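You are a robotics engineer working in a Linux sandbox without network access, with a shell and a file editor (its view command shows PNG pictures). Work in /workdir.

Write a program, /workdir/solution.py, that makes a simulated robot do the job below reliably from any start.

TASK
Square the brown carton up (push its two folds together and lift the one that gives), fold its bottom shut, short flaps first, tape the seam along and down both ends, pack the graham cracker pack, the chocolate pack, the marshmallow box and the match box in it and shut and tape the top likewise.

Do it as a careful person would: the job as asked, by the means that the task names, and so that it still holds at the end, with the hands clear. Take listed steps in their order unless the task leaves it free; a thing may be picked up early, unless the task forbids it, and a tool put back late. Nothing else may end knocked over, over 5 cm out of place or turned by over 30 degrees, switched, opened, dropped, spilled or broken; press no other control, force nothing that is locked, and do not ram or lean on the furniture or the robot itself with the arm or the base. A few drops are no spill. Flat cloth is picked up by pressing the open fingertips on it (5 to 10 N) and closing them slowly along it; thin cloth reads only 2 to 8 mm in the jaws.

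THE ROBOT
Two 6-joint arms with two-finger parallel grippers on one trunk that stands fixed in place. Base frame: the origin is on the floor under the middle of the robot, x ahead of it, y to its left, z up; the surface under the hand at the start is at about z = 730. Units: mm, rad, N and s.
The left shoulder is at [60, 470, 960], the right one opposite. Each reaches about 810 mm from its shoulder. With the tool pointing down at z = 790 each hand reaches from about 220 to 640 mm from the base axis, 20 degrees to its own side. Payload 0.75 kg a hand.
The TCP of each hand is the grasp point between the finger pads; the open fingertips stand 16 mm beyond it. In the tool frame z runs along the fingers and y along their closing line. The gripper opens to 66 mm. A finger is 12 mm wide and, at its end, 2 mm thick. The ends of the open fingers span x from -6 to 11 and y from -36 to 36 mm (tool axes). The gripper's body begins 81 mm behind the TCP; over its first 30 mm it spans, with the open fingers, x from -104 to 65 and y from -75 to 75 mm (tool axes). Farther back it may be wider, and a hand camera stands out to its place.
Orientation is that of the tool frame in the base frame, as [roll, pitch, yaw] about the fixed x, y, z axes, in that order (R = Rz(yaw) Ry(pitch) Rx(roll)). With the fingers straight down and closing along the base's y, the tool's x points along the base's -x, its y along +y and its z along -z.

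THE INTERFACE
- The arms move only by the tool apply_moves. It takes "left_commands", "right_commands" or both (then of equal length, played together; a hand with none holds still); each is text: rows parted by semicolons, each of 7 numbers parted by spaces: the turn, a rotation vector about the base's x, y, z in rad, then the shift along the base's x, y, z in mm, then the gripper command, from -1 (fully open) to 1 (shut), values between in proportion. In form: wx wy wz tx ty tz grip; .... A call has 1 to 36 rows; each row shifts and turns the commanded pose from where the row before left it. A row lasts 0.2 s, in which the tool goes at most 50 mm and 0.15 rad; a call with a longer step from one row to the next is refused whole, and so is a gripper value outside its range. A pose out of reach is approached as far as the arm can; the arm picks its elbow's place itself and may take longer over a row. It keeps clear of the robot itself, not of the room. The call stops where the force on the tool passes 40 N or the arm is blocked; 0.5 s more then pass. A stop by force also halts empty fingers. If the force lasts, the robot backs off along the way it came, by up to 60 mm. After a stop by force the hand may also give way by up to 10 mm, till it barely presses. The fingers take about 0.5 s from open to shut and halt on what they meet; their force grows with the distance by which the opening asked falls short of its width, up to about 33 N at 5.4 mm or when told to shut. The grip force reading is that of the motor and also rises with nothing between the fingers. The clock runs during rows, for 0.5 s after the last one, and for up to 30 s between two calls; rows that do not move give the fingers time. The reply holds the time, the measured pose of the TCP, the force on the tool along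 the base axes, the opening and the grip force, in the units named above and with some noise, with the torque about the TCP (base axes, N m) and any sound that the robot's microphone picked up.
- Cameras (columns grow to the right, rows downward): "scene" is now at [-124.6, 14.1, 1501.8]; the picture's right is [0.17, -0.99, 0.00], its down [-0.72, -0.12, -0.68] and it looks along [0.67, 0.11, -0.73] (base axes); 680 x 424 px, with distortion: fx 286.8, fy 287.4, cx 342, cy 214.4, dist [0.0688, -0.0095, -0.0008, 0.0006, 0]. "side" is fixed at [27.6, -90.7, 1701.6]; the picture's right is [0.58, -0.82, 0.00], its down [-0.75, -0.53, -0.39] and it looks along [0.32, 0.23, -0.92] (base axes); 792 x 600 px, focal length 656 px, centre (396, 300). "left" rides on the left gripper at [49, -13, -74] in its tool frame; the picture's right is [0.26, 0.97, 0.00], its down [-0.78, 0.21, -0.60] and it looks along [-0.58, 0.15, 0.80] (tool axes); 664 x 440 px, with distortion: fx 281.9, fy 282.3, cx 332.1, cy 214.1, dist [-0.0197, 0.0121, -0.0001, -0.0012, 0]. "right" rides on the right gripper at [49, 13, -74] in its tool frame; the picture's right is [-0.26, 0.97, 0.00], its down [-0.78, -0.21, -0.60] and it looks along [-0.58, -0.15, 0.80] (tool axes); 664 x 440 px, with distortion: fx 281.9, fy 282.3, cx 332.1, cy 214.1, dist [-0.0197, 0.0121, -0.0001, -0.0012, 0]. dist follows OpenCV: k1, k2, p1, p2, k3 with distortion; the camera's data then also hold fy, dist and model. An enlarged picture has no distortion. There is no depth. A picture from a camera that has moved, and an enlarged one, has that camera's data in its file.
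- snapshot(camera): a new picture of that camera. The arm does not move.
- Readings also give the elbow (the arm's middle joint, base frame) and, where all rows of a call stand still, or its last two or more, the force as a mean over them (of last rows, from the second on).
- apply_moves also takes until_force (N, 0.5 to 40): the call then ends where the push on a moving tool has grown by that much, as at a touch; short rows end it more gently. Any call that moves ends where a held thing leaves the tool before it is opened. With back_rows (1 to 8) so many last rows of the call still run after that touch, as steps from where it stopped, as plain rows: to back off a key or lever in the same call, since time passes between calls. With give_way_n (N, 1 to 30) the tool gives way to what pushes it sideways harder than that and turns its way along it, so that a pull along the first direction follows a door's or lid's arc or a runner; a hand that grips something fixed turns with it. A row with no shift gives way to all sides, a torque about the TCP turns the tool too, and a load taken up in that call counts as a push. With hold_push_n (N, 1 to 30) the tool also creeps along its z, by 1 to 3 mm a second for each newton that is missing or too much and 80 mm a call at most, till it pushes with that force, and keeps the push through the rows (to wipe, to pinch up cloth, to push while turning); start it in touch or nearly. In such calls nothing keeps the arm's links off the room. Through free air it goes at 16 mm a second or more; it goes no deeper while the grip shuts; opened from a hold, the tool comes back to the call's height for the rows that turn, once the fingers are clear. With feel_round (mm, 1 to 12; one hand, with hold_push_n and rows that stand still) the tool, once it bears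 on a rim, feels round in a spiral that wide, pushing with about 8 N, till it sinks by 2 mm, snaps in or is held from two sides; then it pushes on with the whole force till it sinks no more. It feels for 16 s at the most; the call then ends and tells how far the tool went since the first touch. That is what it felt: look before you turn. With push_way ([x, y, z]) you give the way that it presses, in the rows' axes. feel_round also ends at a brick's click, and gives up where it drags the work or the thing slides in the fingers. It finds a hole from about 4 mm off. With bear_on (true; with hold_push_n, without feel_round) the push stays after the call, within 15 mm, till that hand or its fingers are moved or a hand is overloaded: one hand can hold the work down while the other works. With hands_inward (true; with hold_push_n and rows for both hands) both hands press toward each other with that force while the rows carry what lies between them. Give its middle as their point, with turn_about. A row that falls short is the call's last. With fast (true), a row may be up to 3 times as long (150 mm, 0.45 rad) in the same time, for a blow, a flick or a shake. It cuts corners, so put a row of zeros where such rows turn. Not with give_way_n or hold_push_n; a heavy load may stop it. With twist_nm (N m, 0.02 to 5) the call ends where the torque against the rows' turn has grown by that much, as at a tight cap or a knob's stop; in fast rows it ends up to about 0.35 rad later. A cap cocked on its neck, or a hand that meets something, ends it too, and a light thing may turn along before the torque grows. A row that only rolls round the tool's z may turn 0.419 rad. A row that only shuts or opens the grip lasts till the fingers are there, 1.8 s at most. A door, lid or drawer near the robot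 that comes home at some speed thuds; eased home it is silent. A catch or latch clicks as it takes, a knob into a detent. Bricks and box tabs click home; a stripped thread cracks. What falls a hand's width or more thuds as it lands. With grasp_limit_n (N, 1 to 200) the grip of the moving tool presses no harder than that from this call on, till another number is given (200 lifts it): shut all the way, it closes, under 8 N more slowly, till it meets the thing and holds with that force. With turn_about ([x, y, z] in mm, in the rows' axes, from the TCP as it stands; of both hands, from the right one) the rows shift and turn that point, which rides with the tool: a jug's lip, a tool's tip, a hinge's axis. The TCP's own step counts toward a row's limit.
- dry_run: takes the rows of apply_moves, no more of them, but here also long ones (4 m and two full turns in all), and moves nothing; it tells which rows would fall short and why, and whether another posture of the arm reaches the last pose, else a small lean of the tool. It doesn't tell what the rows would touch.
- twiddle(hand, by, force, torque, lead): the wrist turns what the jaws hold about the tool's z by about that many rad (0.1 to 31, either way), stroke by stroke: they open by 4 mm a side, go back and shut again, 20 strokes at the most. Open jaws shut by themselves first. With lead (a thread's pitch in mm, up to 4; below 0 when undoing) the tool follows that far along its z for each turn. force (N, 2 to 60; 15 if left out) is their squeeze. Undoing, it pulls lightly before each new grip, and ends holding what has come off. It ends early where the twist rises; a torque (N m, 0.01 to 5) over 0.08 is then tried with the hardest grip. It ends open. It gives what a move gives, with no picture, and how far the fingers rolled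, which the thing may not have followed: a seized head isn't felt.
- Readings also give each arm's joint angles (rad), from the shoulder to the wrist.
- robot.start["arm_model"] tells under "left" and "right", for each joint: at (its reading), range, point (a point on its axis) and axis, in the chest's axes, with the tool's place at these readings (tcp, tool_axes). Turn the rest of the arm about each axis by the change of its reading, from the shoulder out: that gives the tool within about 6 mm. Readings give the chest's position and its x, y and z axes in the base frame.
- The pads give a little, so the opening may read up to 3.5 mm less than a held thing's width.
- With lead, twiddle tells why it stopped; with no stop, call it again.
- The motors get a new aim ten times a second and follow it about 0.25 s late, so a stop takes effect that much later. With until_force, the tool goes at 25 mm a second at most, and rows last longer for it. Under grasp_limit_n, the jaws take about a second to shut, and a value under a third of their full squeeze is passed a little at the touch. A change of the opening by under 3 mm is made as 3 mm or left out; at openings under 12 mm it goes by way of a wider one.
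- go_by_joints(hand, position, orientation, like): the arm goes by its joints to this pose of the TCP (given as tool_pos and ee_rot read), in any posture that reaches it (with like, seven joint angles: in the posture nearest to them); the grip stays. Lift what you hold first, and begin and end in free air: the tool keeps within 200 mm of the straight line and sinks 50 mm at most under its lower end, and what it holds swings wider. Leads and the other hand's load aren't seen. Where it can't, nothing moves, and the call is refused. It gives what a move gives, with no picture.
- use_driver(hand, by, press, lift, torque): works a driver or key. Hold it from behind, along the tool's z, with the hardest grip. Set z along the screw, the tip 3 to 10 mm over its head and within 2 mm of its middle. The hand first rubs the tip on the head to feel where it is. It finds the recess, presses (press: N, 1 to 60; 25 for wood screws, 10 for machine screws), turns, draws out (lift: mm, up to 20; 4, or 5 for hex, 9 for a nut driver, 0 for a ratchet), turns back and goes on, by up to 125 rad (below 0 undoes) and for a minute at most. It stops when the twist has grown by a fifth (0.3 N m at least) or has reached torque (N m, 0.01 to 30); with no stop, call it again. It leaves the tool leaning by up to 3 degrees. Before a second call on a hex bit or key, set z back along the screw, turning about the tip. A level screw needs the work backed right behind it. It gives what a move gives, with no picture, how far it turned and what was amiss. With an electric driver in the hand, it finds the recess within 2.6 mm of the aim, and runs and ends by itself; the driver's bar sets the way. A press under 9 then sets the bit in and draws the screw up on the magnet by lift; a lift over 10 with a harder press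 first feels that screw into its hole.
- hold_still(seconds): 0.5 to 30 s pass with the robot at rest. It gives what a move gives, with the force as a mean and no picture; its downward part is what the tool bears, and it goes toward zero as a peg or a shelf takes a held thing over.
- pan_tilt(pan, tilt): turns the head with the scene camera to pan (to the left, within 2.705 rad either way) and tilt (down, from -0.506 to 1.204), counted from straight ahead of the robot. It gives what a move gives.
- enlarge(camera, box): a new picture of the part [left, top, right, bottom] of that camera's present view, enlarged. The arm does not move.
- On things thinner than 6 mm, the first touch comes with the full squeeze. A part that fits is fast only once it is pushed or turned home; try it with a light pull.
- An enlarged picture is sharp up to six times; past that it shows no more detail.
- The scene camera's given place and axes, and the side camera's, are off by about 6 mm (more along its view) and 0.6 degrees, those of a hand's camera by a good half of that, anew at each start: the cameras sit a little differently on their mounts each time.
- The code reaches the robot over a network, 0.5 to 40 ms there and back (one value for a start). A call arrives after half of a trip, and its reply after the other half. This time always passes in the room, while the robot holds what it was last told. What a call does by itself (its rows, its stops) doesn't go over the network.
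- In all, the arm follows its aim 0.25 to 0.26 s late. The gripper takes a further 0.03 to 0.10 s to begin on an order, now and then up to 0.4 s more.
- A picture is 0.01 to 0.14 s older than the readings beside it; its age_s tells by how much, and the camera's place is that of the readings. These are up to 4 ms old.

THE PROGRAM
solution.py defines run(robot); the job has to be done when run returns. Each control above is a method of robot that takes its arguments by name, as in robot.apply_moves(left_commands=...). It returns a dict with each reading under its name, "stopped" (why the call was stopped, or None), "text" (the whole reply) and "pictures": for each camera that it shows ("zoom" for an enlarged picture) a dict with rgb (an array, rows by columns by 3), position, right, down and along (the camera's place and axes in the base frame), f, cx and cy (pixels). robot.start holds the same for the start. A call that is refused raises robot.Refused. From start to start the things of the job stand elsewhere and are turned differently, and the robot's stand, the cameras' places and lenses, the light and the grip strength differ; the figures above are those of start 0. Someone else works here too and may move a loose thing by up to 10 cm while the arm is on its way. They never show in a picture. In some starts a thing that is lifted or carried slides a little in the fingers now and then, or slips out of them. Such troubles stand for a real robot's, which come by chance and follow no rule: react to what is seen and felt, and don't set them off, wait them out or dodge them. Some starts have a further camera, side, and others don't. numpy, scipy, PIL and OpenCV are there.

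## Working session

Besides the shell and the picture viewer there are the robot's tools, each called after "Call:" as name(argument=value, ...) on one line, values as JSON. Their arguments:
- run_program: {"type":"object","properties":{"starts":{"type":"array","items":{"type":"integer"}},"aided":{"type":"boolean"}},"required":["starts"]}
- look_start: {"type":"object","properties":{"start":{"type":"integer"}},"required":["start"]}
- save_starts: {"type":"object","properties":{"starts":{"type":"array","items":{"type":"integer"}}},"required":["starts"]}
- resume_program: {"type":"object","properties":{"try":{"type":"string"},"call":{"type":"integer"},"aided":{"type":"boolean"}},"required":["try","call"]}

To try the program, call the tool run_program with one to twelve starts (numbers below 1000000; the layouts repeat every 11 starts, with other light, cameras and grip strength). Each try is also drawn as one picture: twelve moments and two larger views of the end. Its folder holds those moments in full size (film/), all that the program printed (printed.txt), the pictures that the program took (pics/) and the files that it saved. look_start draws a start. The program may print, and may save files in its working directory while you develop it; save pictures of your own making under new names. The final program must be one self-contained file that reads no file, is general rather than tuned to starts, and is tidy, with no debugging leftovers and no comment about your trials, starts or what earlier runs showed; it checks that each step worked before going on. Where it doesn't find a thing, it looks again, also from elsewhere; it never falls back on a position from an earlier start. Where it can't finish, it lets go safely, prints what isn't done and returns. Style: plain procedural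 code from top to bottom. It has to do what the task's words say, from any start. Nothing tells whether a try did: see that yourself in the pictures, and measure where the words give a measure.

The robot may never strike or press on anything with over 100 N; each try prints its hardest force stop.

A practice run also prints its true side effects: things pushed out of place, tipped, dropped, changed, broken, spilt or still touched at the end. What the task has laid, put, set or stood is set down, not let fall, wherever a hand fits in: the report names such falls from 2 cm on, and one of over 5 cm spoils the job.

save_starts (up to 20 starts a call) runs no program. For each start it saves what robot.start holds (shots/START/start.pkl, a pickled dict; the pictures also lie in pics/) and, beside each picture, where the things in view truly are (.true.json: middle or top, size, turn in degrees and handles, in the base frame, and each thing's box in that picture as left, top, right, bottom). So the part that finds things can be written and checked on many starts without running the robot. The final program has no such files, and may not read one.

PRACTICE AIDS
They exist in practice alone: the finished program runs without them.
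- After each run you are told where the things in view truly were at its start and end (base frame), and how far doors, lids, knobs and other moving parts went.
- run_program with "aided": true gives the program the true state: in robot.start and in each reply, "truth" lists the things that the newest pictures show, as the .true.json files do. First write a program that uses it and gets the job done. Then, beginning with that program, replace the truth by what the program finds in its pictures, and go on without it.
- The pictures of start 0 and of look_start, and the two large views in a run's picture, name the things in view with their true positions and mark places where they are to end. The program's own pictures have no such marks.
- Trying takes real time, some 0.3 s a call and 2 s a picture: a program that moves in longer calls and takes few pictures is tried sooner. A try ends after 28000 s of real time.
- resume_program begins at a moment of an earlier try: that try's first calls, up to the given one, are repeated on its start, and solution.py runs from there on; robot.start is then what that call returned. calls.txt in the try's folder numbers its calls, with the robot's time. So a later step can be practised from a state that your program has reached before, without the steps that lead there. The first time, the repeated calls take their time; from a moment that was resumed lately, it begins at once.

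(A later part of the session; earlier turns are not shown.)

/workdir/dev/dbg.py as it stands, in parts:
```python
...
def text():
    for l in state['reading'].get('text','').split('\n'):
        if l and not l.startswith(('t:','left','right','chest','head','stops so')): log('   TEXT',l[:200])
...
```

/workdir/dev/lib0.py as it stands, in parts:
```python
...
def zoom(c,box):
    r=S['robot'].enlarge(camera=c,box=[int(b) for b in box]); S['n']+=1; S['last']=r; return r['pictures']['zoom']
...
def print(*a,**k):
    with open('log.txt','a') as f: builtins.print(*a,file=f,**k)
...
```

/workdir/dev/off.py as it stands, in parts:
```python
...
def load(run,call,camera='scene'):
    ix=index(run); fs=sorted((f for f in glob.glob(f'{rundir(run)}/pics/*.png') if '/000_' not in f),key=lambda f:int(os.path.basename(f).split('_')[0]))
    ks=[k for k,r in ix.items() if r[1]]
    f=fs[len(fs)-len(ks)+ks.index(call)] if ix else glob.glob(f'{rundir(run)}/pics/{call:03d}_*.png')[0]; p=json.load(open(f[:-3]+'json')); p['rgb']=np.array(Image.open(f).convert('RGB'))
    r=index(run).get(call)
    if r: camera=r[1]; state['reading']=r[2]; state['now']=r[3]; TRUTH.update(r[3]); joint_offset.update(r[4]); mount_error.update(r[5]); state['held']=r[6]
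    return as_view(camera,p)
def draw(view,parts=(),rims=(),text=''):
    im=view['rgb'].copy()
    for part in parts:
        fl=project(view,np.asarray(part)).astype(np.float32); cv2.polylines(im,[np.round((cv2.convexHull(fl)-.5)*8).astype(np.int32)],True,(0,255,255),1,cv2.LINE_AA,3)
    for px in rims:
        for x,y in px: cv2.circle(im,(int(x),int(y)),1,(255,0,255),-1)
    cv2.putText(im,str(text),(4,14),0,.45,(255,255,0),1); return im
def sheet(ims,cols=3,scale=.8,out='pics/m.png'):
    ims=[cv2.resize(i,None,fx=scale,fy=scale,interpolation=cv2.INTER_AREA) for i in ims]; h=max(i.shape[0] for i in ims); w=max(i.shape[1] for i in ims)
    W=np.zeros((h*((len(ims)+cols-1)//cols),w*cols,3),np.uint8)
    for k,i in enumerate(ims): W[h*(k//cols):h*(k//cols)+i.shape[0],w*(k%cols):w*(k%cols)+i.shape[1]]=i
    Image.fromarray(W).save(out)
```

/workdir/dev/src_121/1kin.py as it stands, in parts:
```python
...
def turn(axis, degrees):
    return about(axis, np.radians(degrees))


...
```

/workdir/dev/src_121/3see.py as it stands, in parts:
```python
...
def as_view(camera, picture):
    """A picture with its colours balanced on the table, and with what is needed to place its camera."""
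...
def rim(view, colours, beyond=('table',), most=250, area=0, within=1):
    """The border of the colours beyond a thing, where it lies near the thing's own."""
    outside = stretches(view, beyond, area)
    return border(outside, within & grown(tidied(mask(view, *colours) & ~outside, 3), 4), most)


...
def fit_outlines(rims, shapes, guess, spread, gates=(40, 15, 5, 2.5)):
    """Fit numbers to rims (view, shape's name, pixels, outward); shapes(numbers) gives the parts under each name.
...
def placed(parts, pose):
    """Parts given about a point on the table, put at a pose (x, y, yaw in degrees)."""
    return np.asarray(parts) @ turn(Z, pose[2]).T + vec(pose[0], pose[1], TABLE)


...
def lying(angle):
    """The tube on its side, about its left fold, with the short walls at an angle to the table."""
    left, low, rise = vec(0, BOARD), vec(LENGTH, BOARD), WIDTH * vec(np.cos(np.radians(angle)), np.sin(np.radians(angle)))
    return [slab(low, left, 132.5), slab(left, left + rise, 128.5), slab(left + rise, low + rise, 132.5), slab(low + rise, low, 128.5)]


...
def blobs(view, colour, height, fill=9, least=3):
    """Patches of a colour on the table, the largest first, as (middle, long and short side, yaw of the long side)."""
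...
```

View /workdir/dev/m_a.png

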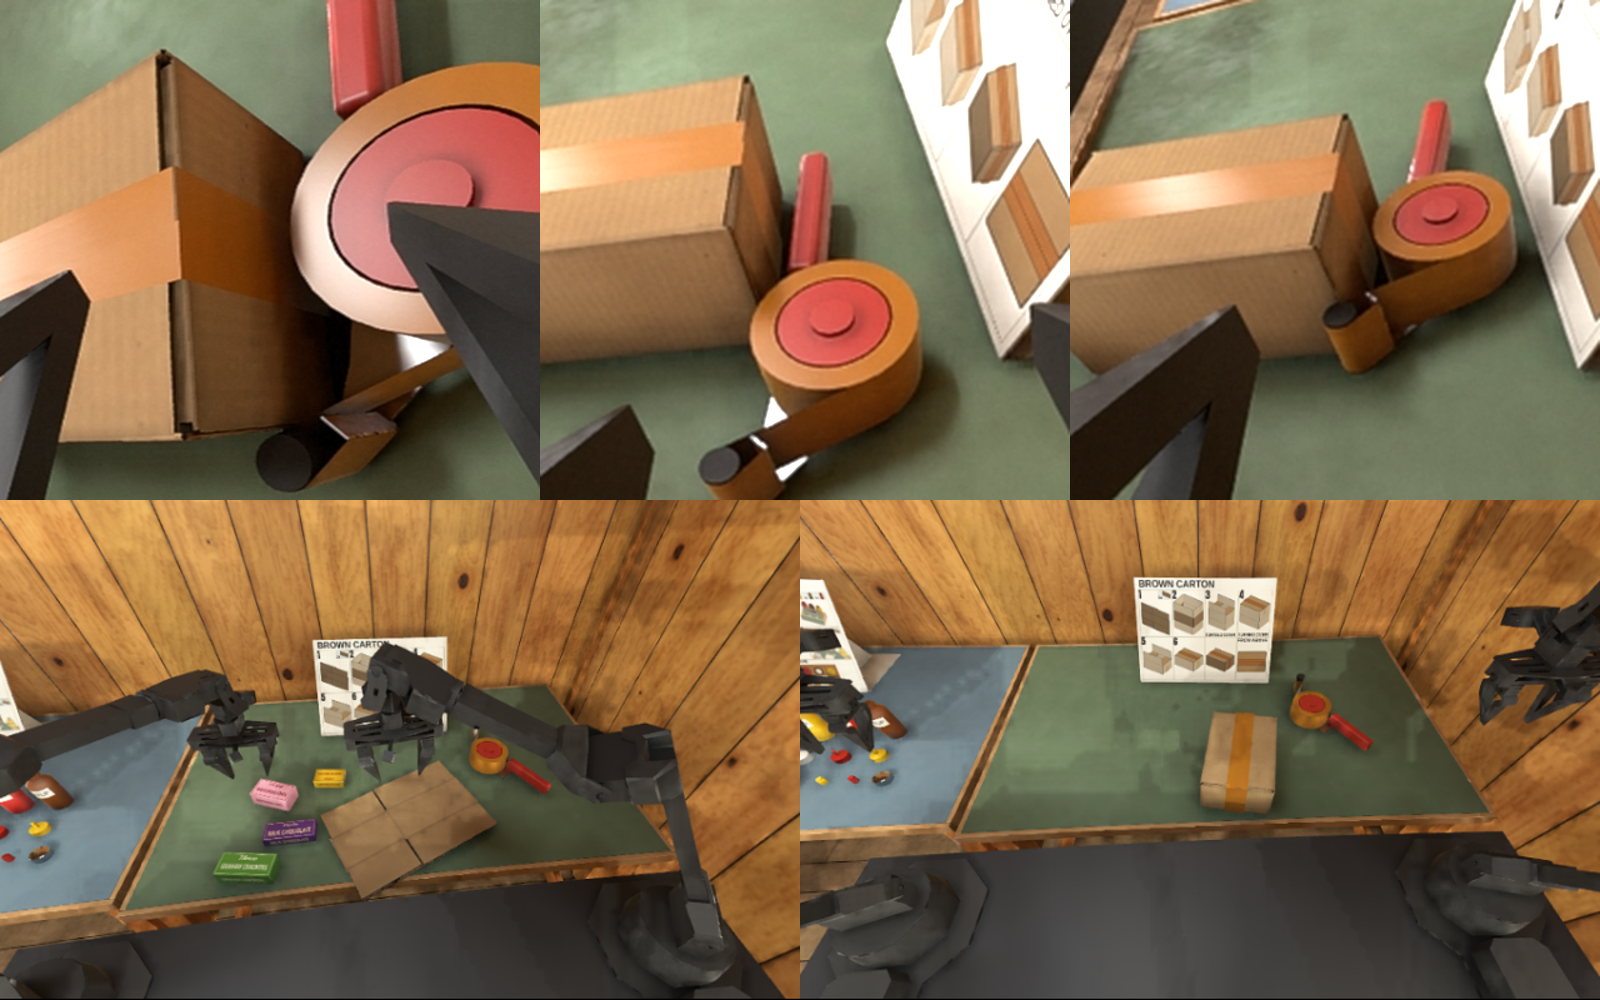

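View /workdir/dev/m_b.png

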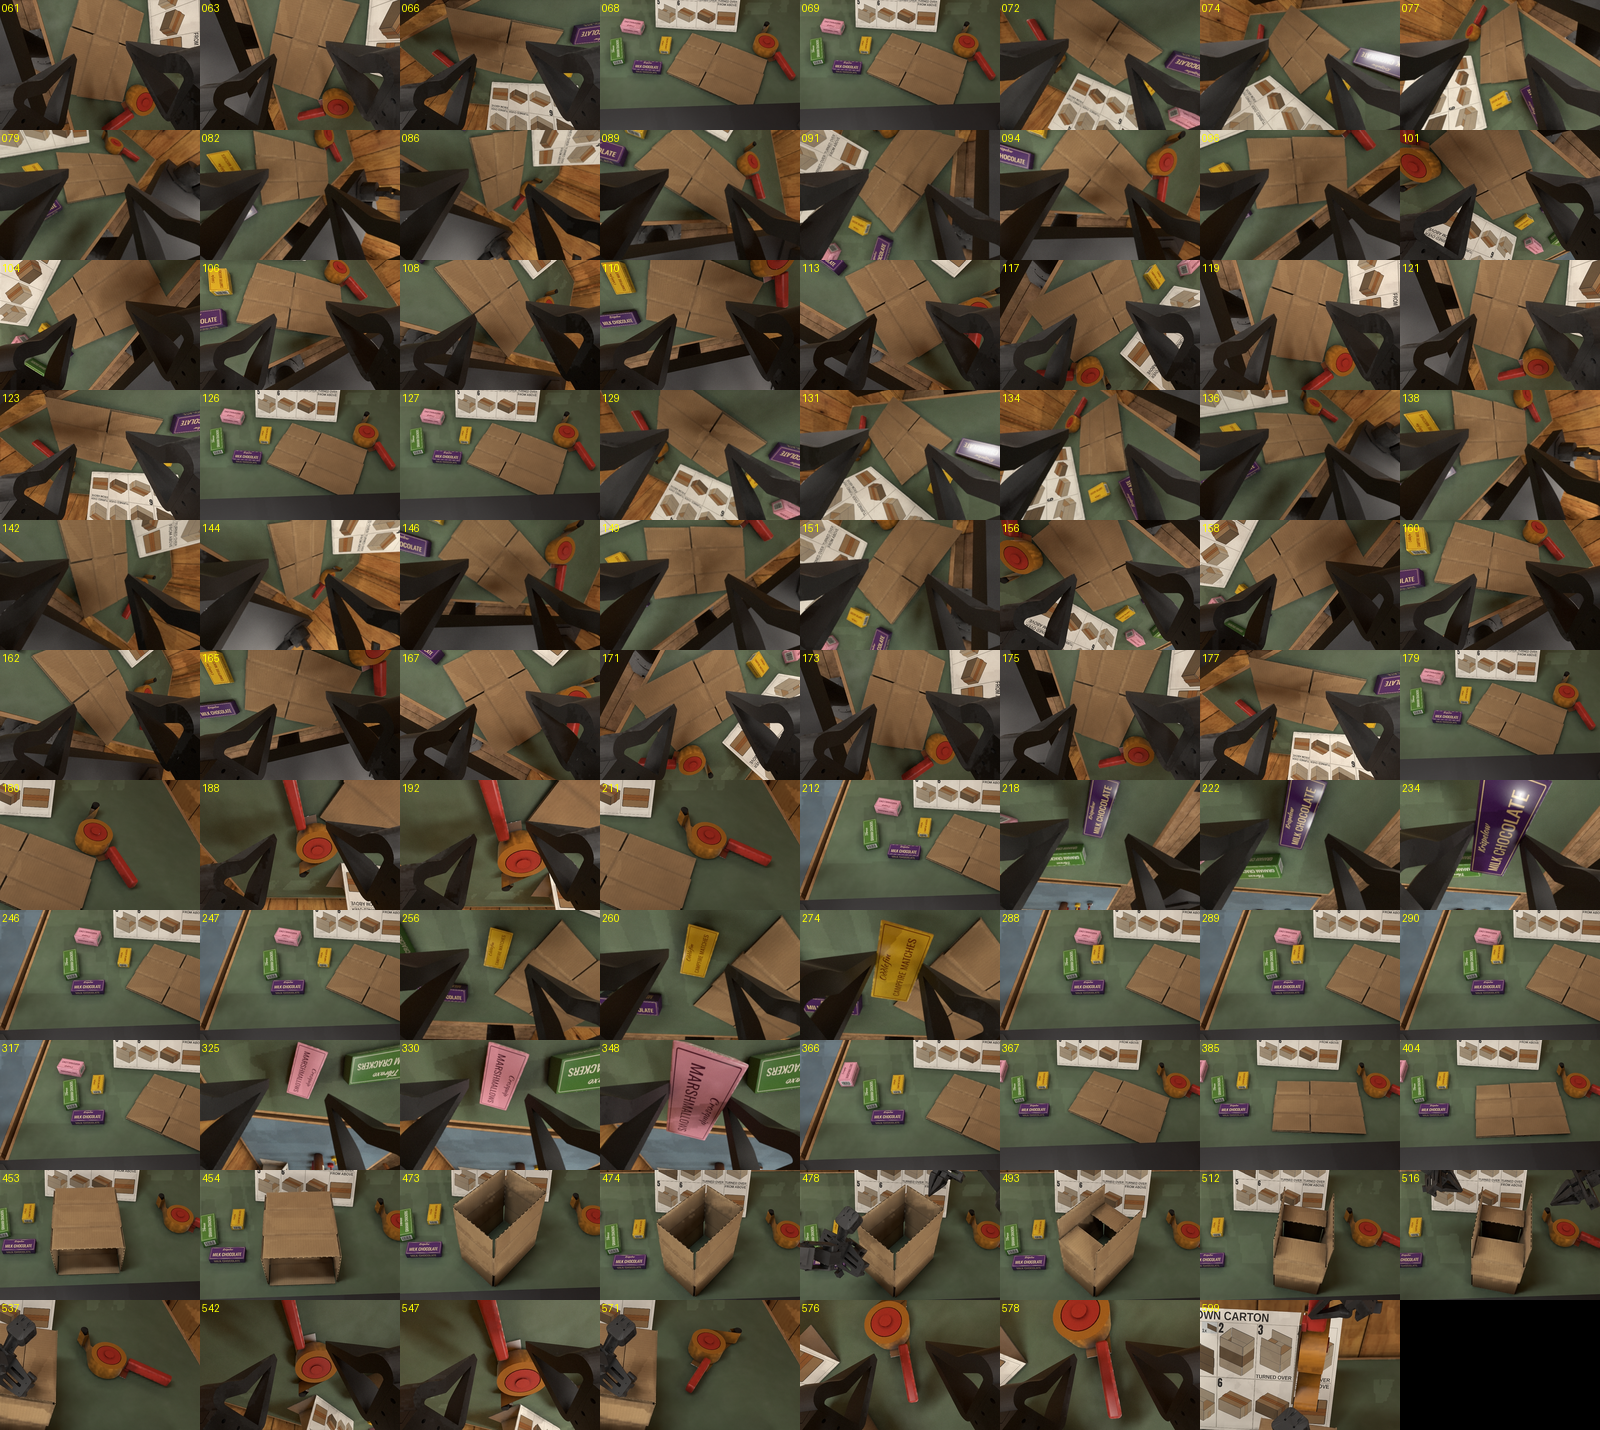

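```bash
cd /workdir && cat dev/off.py | head -50; ls runs/122_start200/pics | grep png | sort -n | head -12 | tr '\n' ' '; cat runs/122_start200/pics/068_zoom.json; echo; cat runs/122_start200/pics/069_zoom.json
```

```text
# offline access to the pictures of runs
import glob,json,pickle,os,sys,numpy as np
from PIL import Image
os.chdir('/workdir')
exec(''.join(open(f).read() for f in sorted(glob.glob('src/*.py'))))
def note(*a): print(*[round(float(x),1) if isinstance(x,(float,np.floating)) else x for x in a])
def rundir(run): return f'runs/{run}' if os.path.isdir(f'runs/{run}') else sorted(glob.glob(f'runs/{run}*'))[0]
def index(run):
    out={}; f=rundir(run)+'/views.pkl'
    if os.path.exists(f):
        with open(f,'rb') as h:
            try:
                while True: r=pickle.load(h); out[r[0]]=r
            except EOFError: pass
    return out
def cal(run,cp):
    _,d,jo,me,T=pickle.load(open(f'{rundir(run)}/cp_{cp}.pkl','rb')); joint_offset.update(jo); mount_error.update(me); state.update(d); return T
def load(run,call,camera='scene'):
    ix=index(run); fs=sorted((f for f in glob.glob(f'{rundir(run)}/pics/*.png') if '/000_' not in f),key=lambda f:int(os.path.basename(f).split('_')[0]))
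    ks=[k for k,r in ix.items() if r[1]]
    f=fs[len(fs)-len(ks)+ks.index(call)] if ix else glob.glob(f'{rundir(run)}/pics/{call:03d}_*.png')[0]; p=json.load(open(f[:-3]+'json')); p['rgb']=np.array(Image.open(f).convert('RGB'))
    r=index(run).get(call)
    if r: camera=r[1]; state['reading']=r[2]; state['now']=r[3]; TRUTH.update(r[3]); joint_offset.update(r[4]); mount_error.update(r[5]); state['held']=r[6]
    return as_view(camera,p)
def draw(view,parts=(),rims=(),text=''):
    im=view['rgb'].copy()
    for part in parts:
        fl=project(view,np.asarray(part)).astype(np.float32); cv2.polylines(im,[np.round((cv2.convexHull(fl)-.5)*8).astype(np.int32)],True,(0,255,255),1,cv2.LINE_AA,3)
    for px in rims:
        for x,y in px: cv2.circle(im,(int(x),int(y)),1,(255,0,255),-1)
    cv2.putText(im,str(text),(4,14),0,.45,(255,255,0),1); return im
def sheet(ims,cols=3,scale=.8,out='pics/m.png'):
    ims=[cv2.resize(i,None,fx=scale,fy=scale,interpolation=cv2.INTER_AREA) for i in ims]; h=max(i.shape[0] for i in ims); w=max(i.shape[1] for i in ims)
    W=np.zeros((h*((len(ims)+cols-1)//cols),w*cols,3),np.uint8)
    for k,i in enumerate(ims): W[h*(k//cols):h*(k//cols)+i.shape[0],w*(k%cols):w*(k%cols)+i.shape[1]]=i
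    Image.fromarray(W).save(out)
000_left.png 000_right.png 000_scene.png 000_side.png 009_scene.png 010_zoom.png 012_zoom.png 015_zoom.png 017_zoom.png 020_zoom.png 022_zoom.png 026_zoom.png {"position": [-127.4, -3.1, 1494.8], "right": [-0.0381, -0.9993, 0.0], "down": [-0.783, 0.0299, -0.6213], "along": [0.6208, -0.0237, -0.7836], "f": 707.3, "cx": 315.0, "cy": 168.5, "age_s": 0.117}
{"position": [-127.4, -3.1, 1494.8], "right": [-0.0381, -0.9993, 0.0], "down": [-0.783, 0.0299, -0.6213], "along": [0.6208, -0.0237, -0.7836], "f": 707.3, "cx": 315.0, "cy": 168.5, "age_s": 0.115}
```

```bash
cd /workdir && cat > dev/t_flat.py <<'E'
exec(open('/workdir/dev/off.py').read())
def L(f):
    p=json.load(open(f[:-3]+'json')); p['rgb']=np.array(Image.open(f).convert('RGB')); return as_view('scene',p)
ims=[]
for run,ks in (('122_start200',(10,68,69,126,127,179)),('122_start211',None)):
    if ks is None:
        fs=sorted(glob.glob(f'runs/{run}/pics/*zoom.json'),key=lambda f:int(os.path.basename(f).split('_')[0]))
        ks=[int(os.path.basename(f).split('_')[0]) for f in fs if json.load(open(f))['position'][2]>1400][:3]
    for k in ks:
        view=L(f'runs/{run}/pics/{k:03d}_zoom.png')
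        for middle,long,short,yaw in blobs(view,'card',8,fill=7,least=19):
            if 340<long<440 and 170<short<310:
                yaw=yaw%180-180; guess=np.r_[middle-195*(turn(Z,yaw)@X)[:2],yaw]
                r=rim(view,('card',))
                pose,doubt,count=fit_outlines([(view,0,*r)],lambda pose:[placed(lying(2),pose)],guess,(20,20,5))
                print(run,k,guess,round(long),round(short),'->',pose,doubt,count)
                ims.append(draw(view,placed(lying(2),pose),[r[0]],f'{run} {k}'))
sheet(ims,out='dev/m_a.png')
E
python3 -W ignore dev/t_flat.py
```

```text
122_start200 10 [ 478.3   38.9 -116.9] 386 262 -> [ 488.3   36.1 -118.7] [1.2 1.3 0.4] 93
122_start200 68 [ 481.2   37.4 -118. ] 385 264 -> [ 484.7   29.6 -118.8] [1.1 1.1 0.4] 116
122_start200 69 [ 481.3   37.4 -118. ] 385 264 -> [ 488.5   36.5 -118.8] [1.3 1.3 0.4] 88
122_start200 126 [ 476.8   39.6 -116.6] 386 263 -> [ 484.8   29.7 -118.8] [1.1 1.1 0.4] 110
122_start200 127 [ 481.4   37.3 -118. ] 385 264 -> [ 484.8   29.7 -118.8] [1.1 1.1 0.4] 115
122_start200 179 [ 482.4   36.7 -118.3] 385 264 -> [ 488.7   36.4 -118.9] [1.3 1.2 0.4] 90
122_start211 10 [ 493.8   14.6 -116.6] 398 276 -> [ 498.3   13.5 -118.2] [1.  0.9 0.4] 185
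122_start211 69 [ 493.    15.  -116.6] 398 276 -> [ 498.3   13.6 -118.3] [1.  0.8 0.3] 184
```

View /workdir/dev/m_a.png

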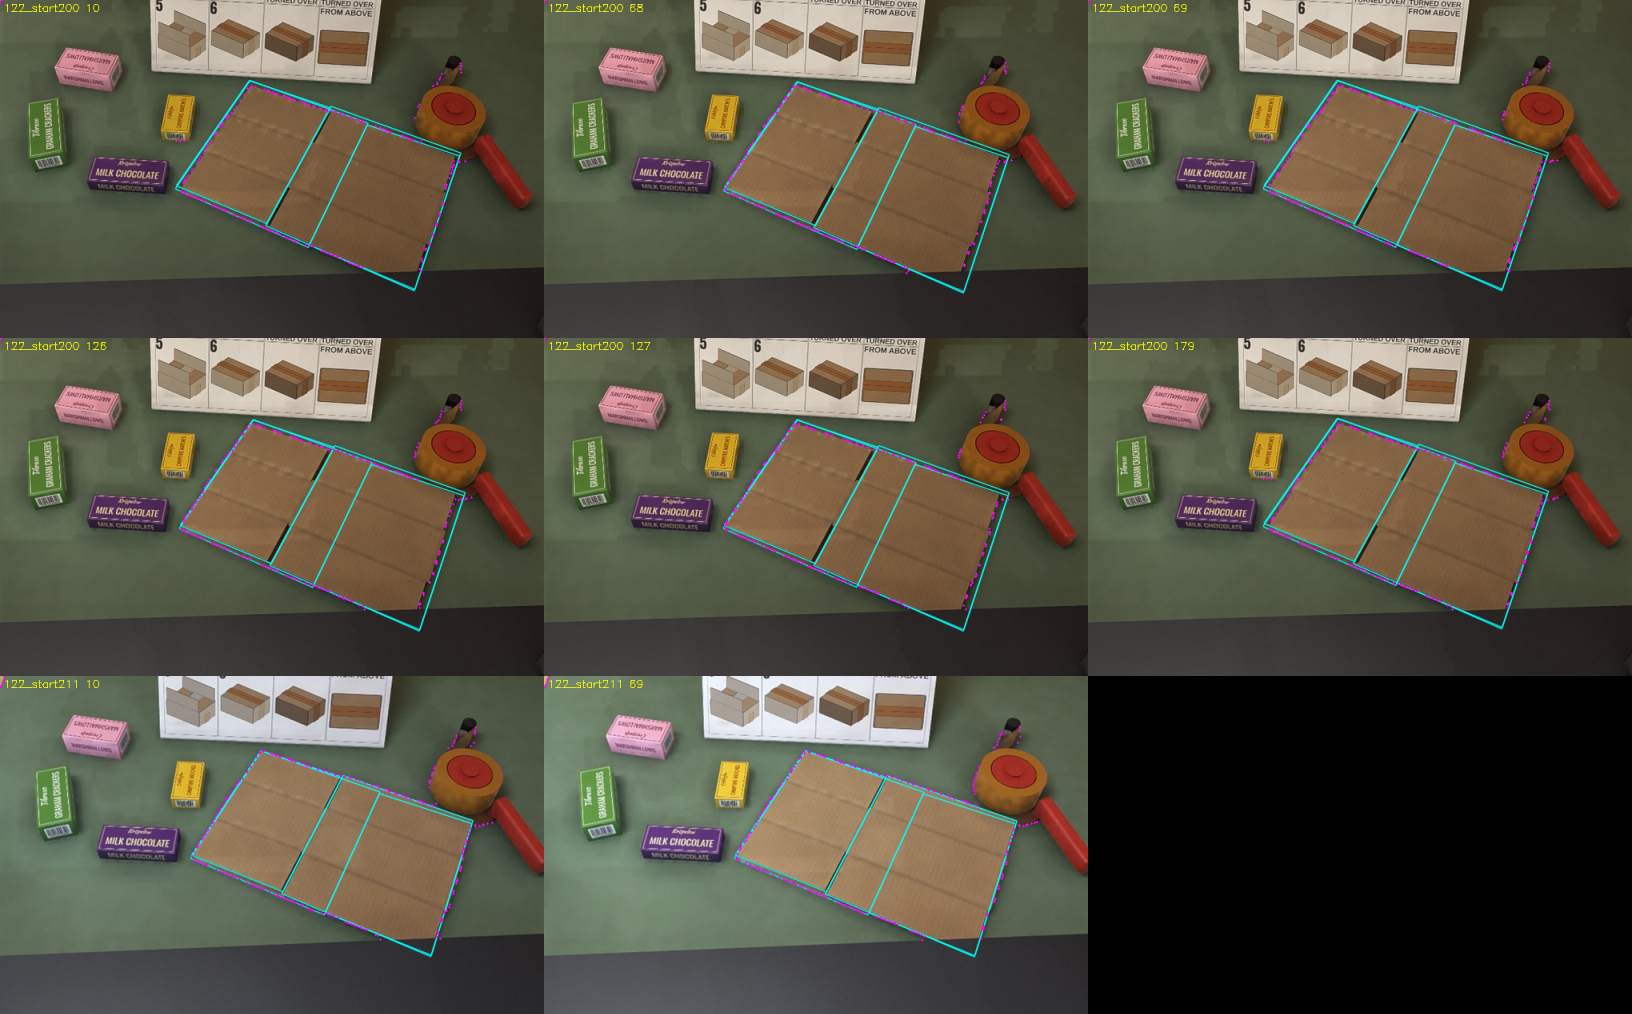

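```bash
cd /workdir && for s in 204 207 209 211; do echo "$s stops: $(grep go_by runs/122_start$s/calls.txt | awk '{printf "%s(%ss) ",$1,$2}')"; done; python3 - <<'E'
from PIL import Image, ImageDraw
import glob,os,json
W,H=160,104
rows=[]
for s,lo,hi in ((204,515,770),(207,520,800),(209,560,820),(211,620,860)):
    fs=sorted(glob.glob(f'runs/122_start{s}/pics/*.png'),key=lambda f:int(os.path.basename(f).split('_')[0]))
    fs=[f for f in fs if lo<int(os.path.basename(f).split('_')[0])<hi][-40:]
    rows.append((s,fs))
im=Image.new('RGB',(10*W,16*H))
for r,(s,fs) in enumerate(rows):
    for i,f in enumerate(fs):
        a=Image.open(f).convert('RGB').resize((W,H),Image.LANCZOS); ImageDraw.Draw(a).text((2,2),f'{s}:'+os.path.basename(f)[:-9],fill='yellow'); im.paste(a,(i%10*W,(4*r+i//10)*H))
im.save('dev/m_b.png')
E
```

```text
204 stops: 1(0.8s) 2(1.6s) 552(913.7s) 553(914.4s) 
207 stops: 1(0.8s) 2(1.6s) 676(1057.5s) 677(1058.3s) 
209 stops: 1(0.8s) 2(1.5s) 
211 stops: 1(0.8s) 2(1.5s) 109(182.0s) 110(182.8s) 
```

View /workdir/dev/m_b.png

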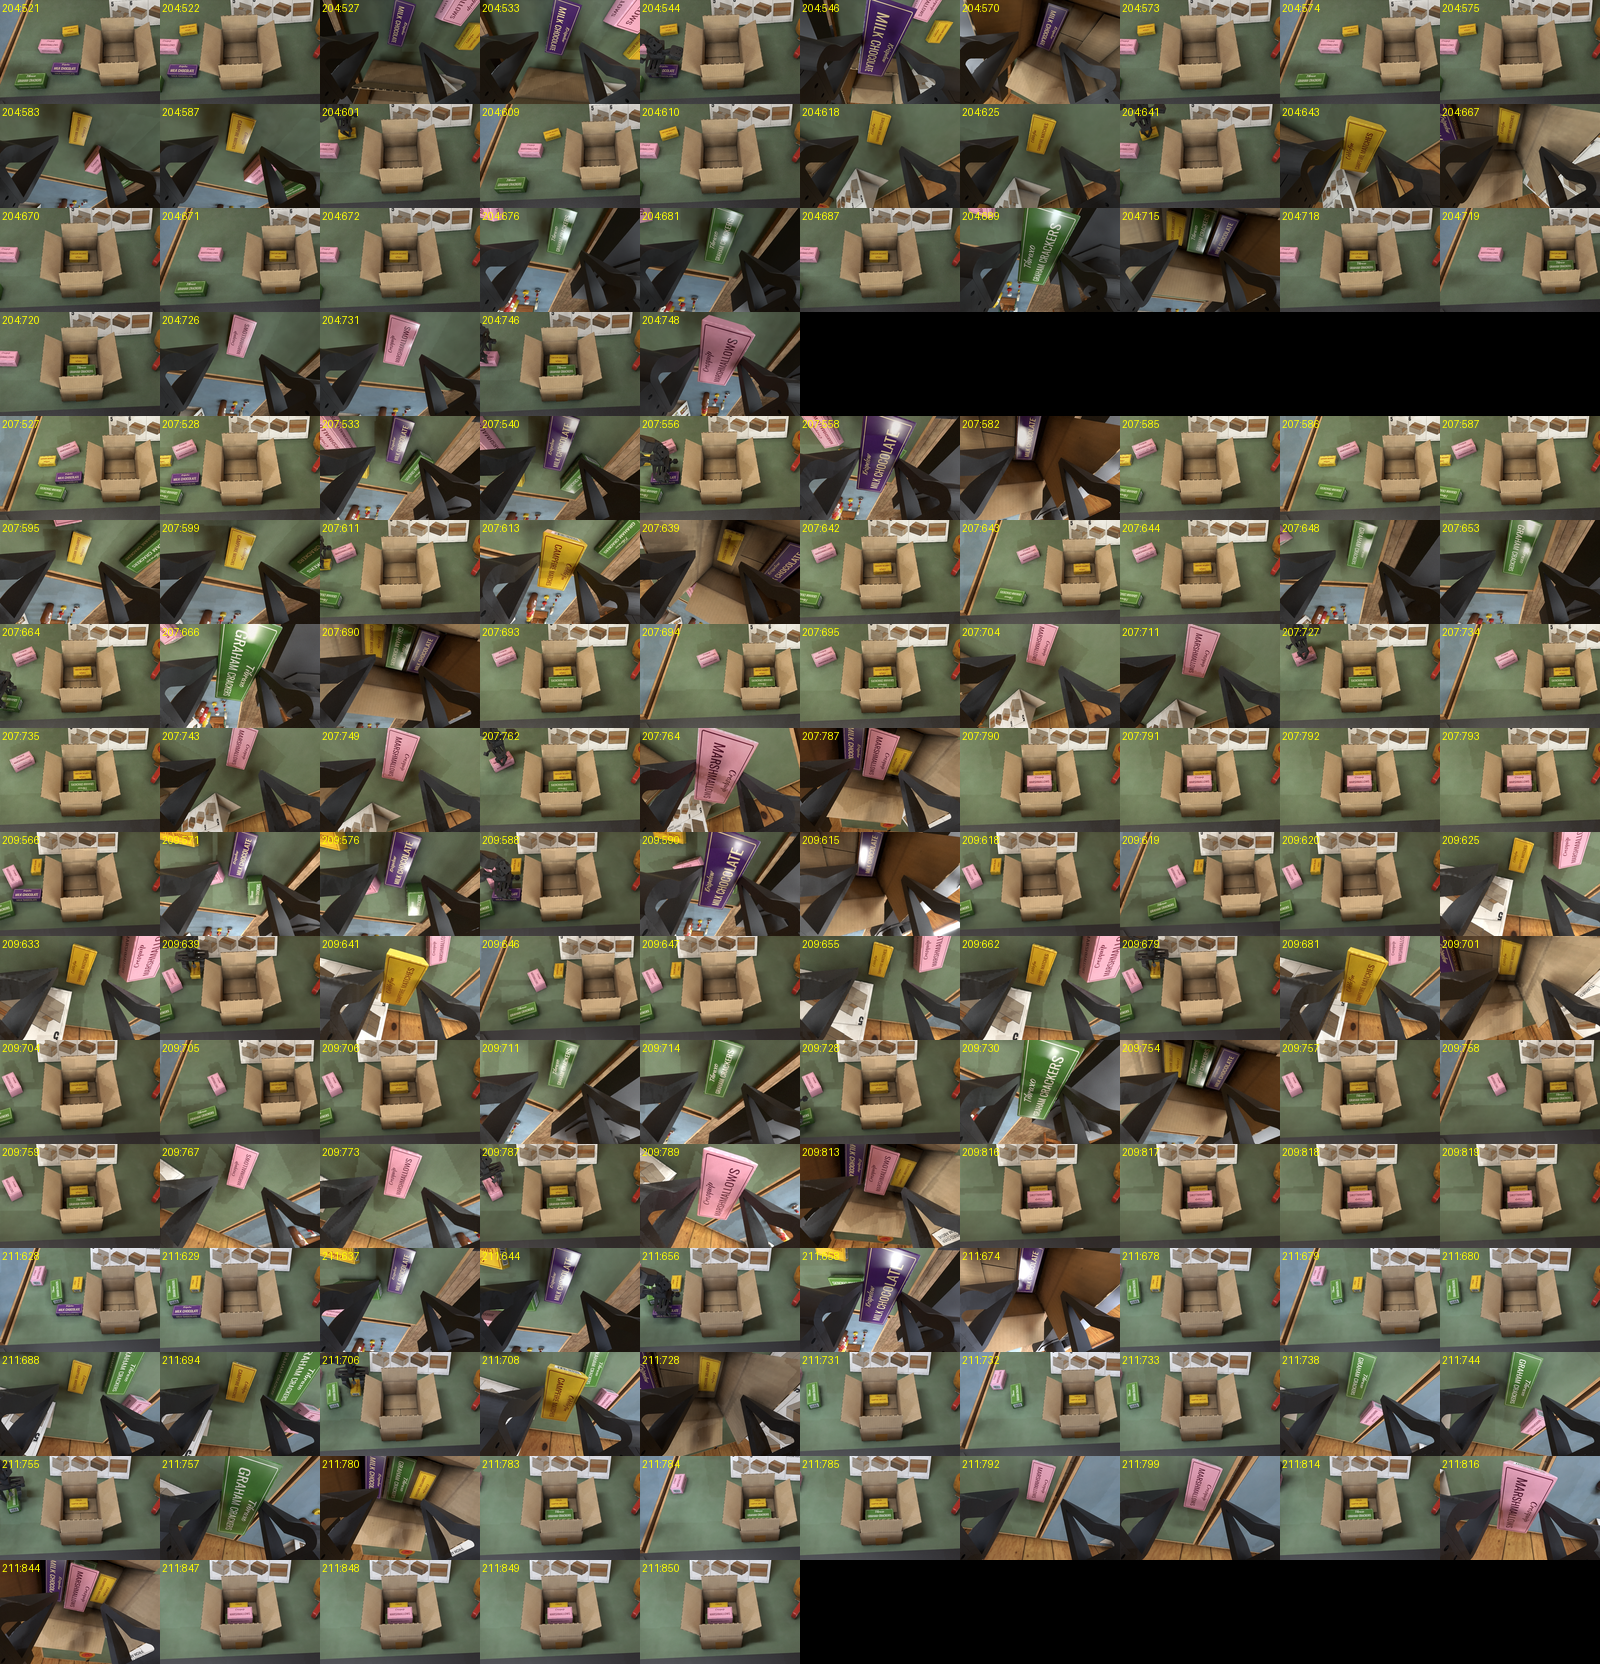

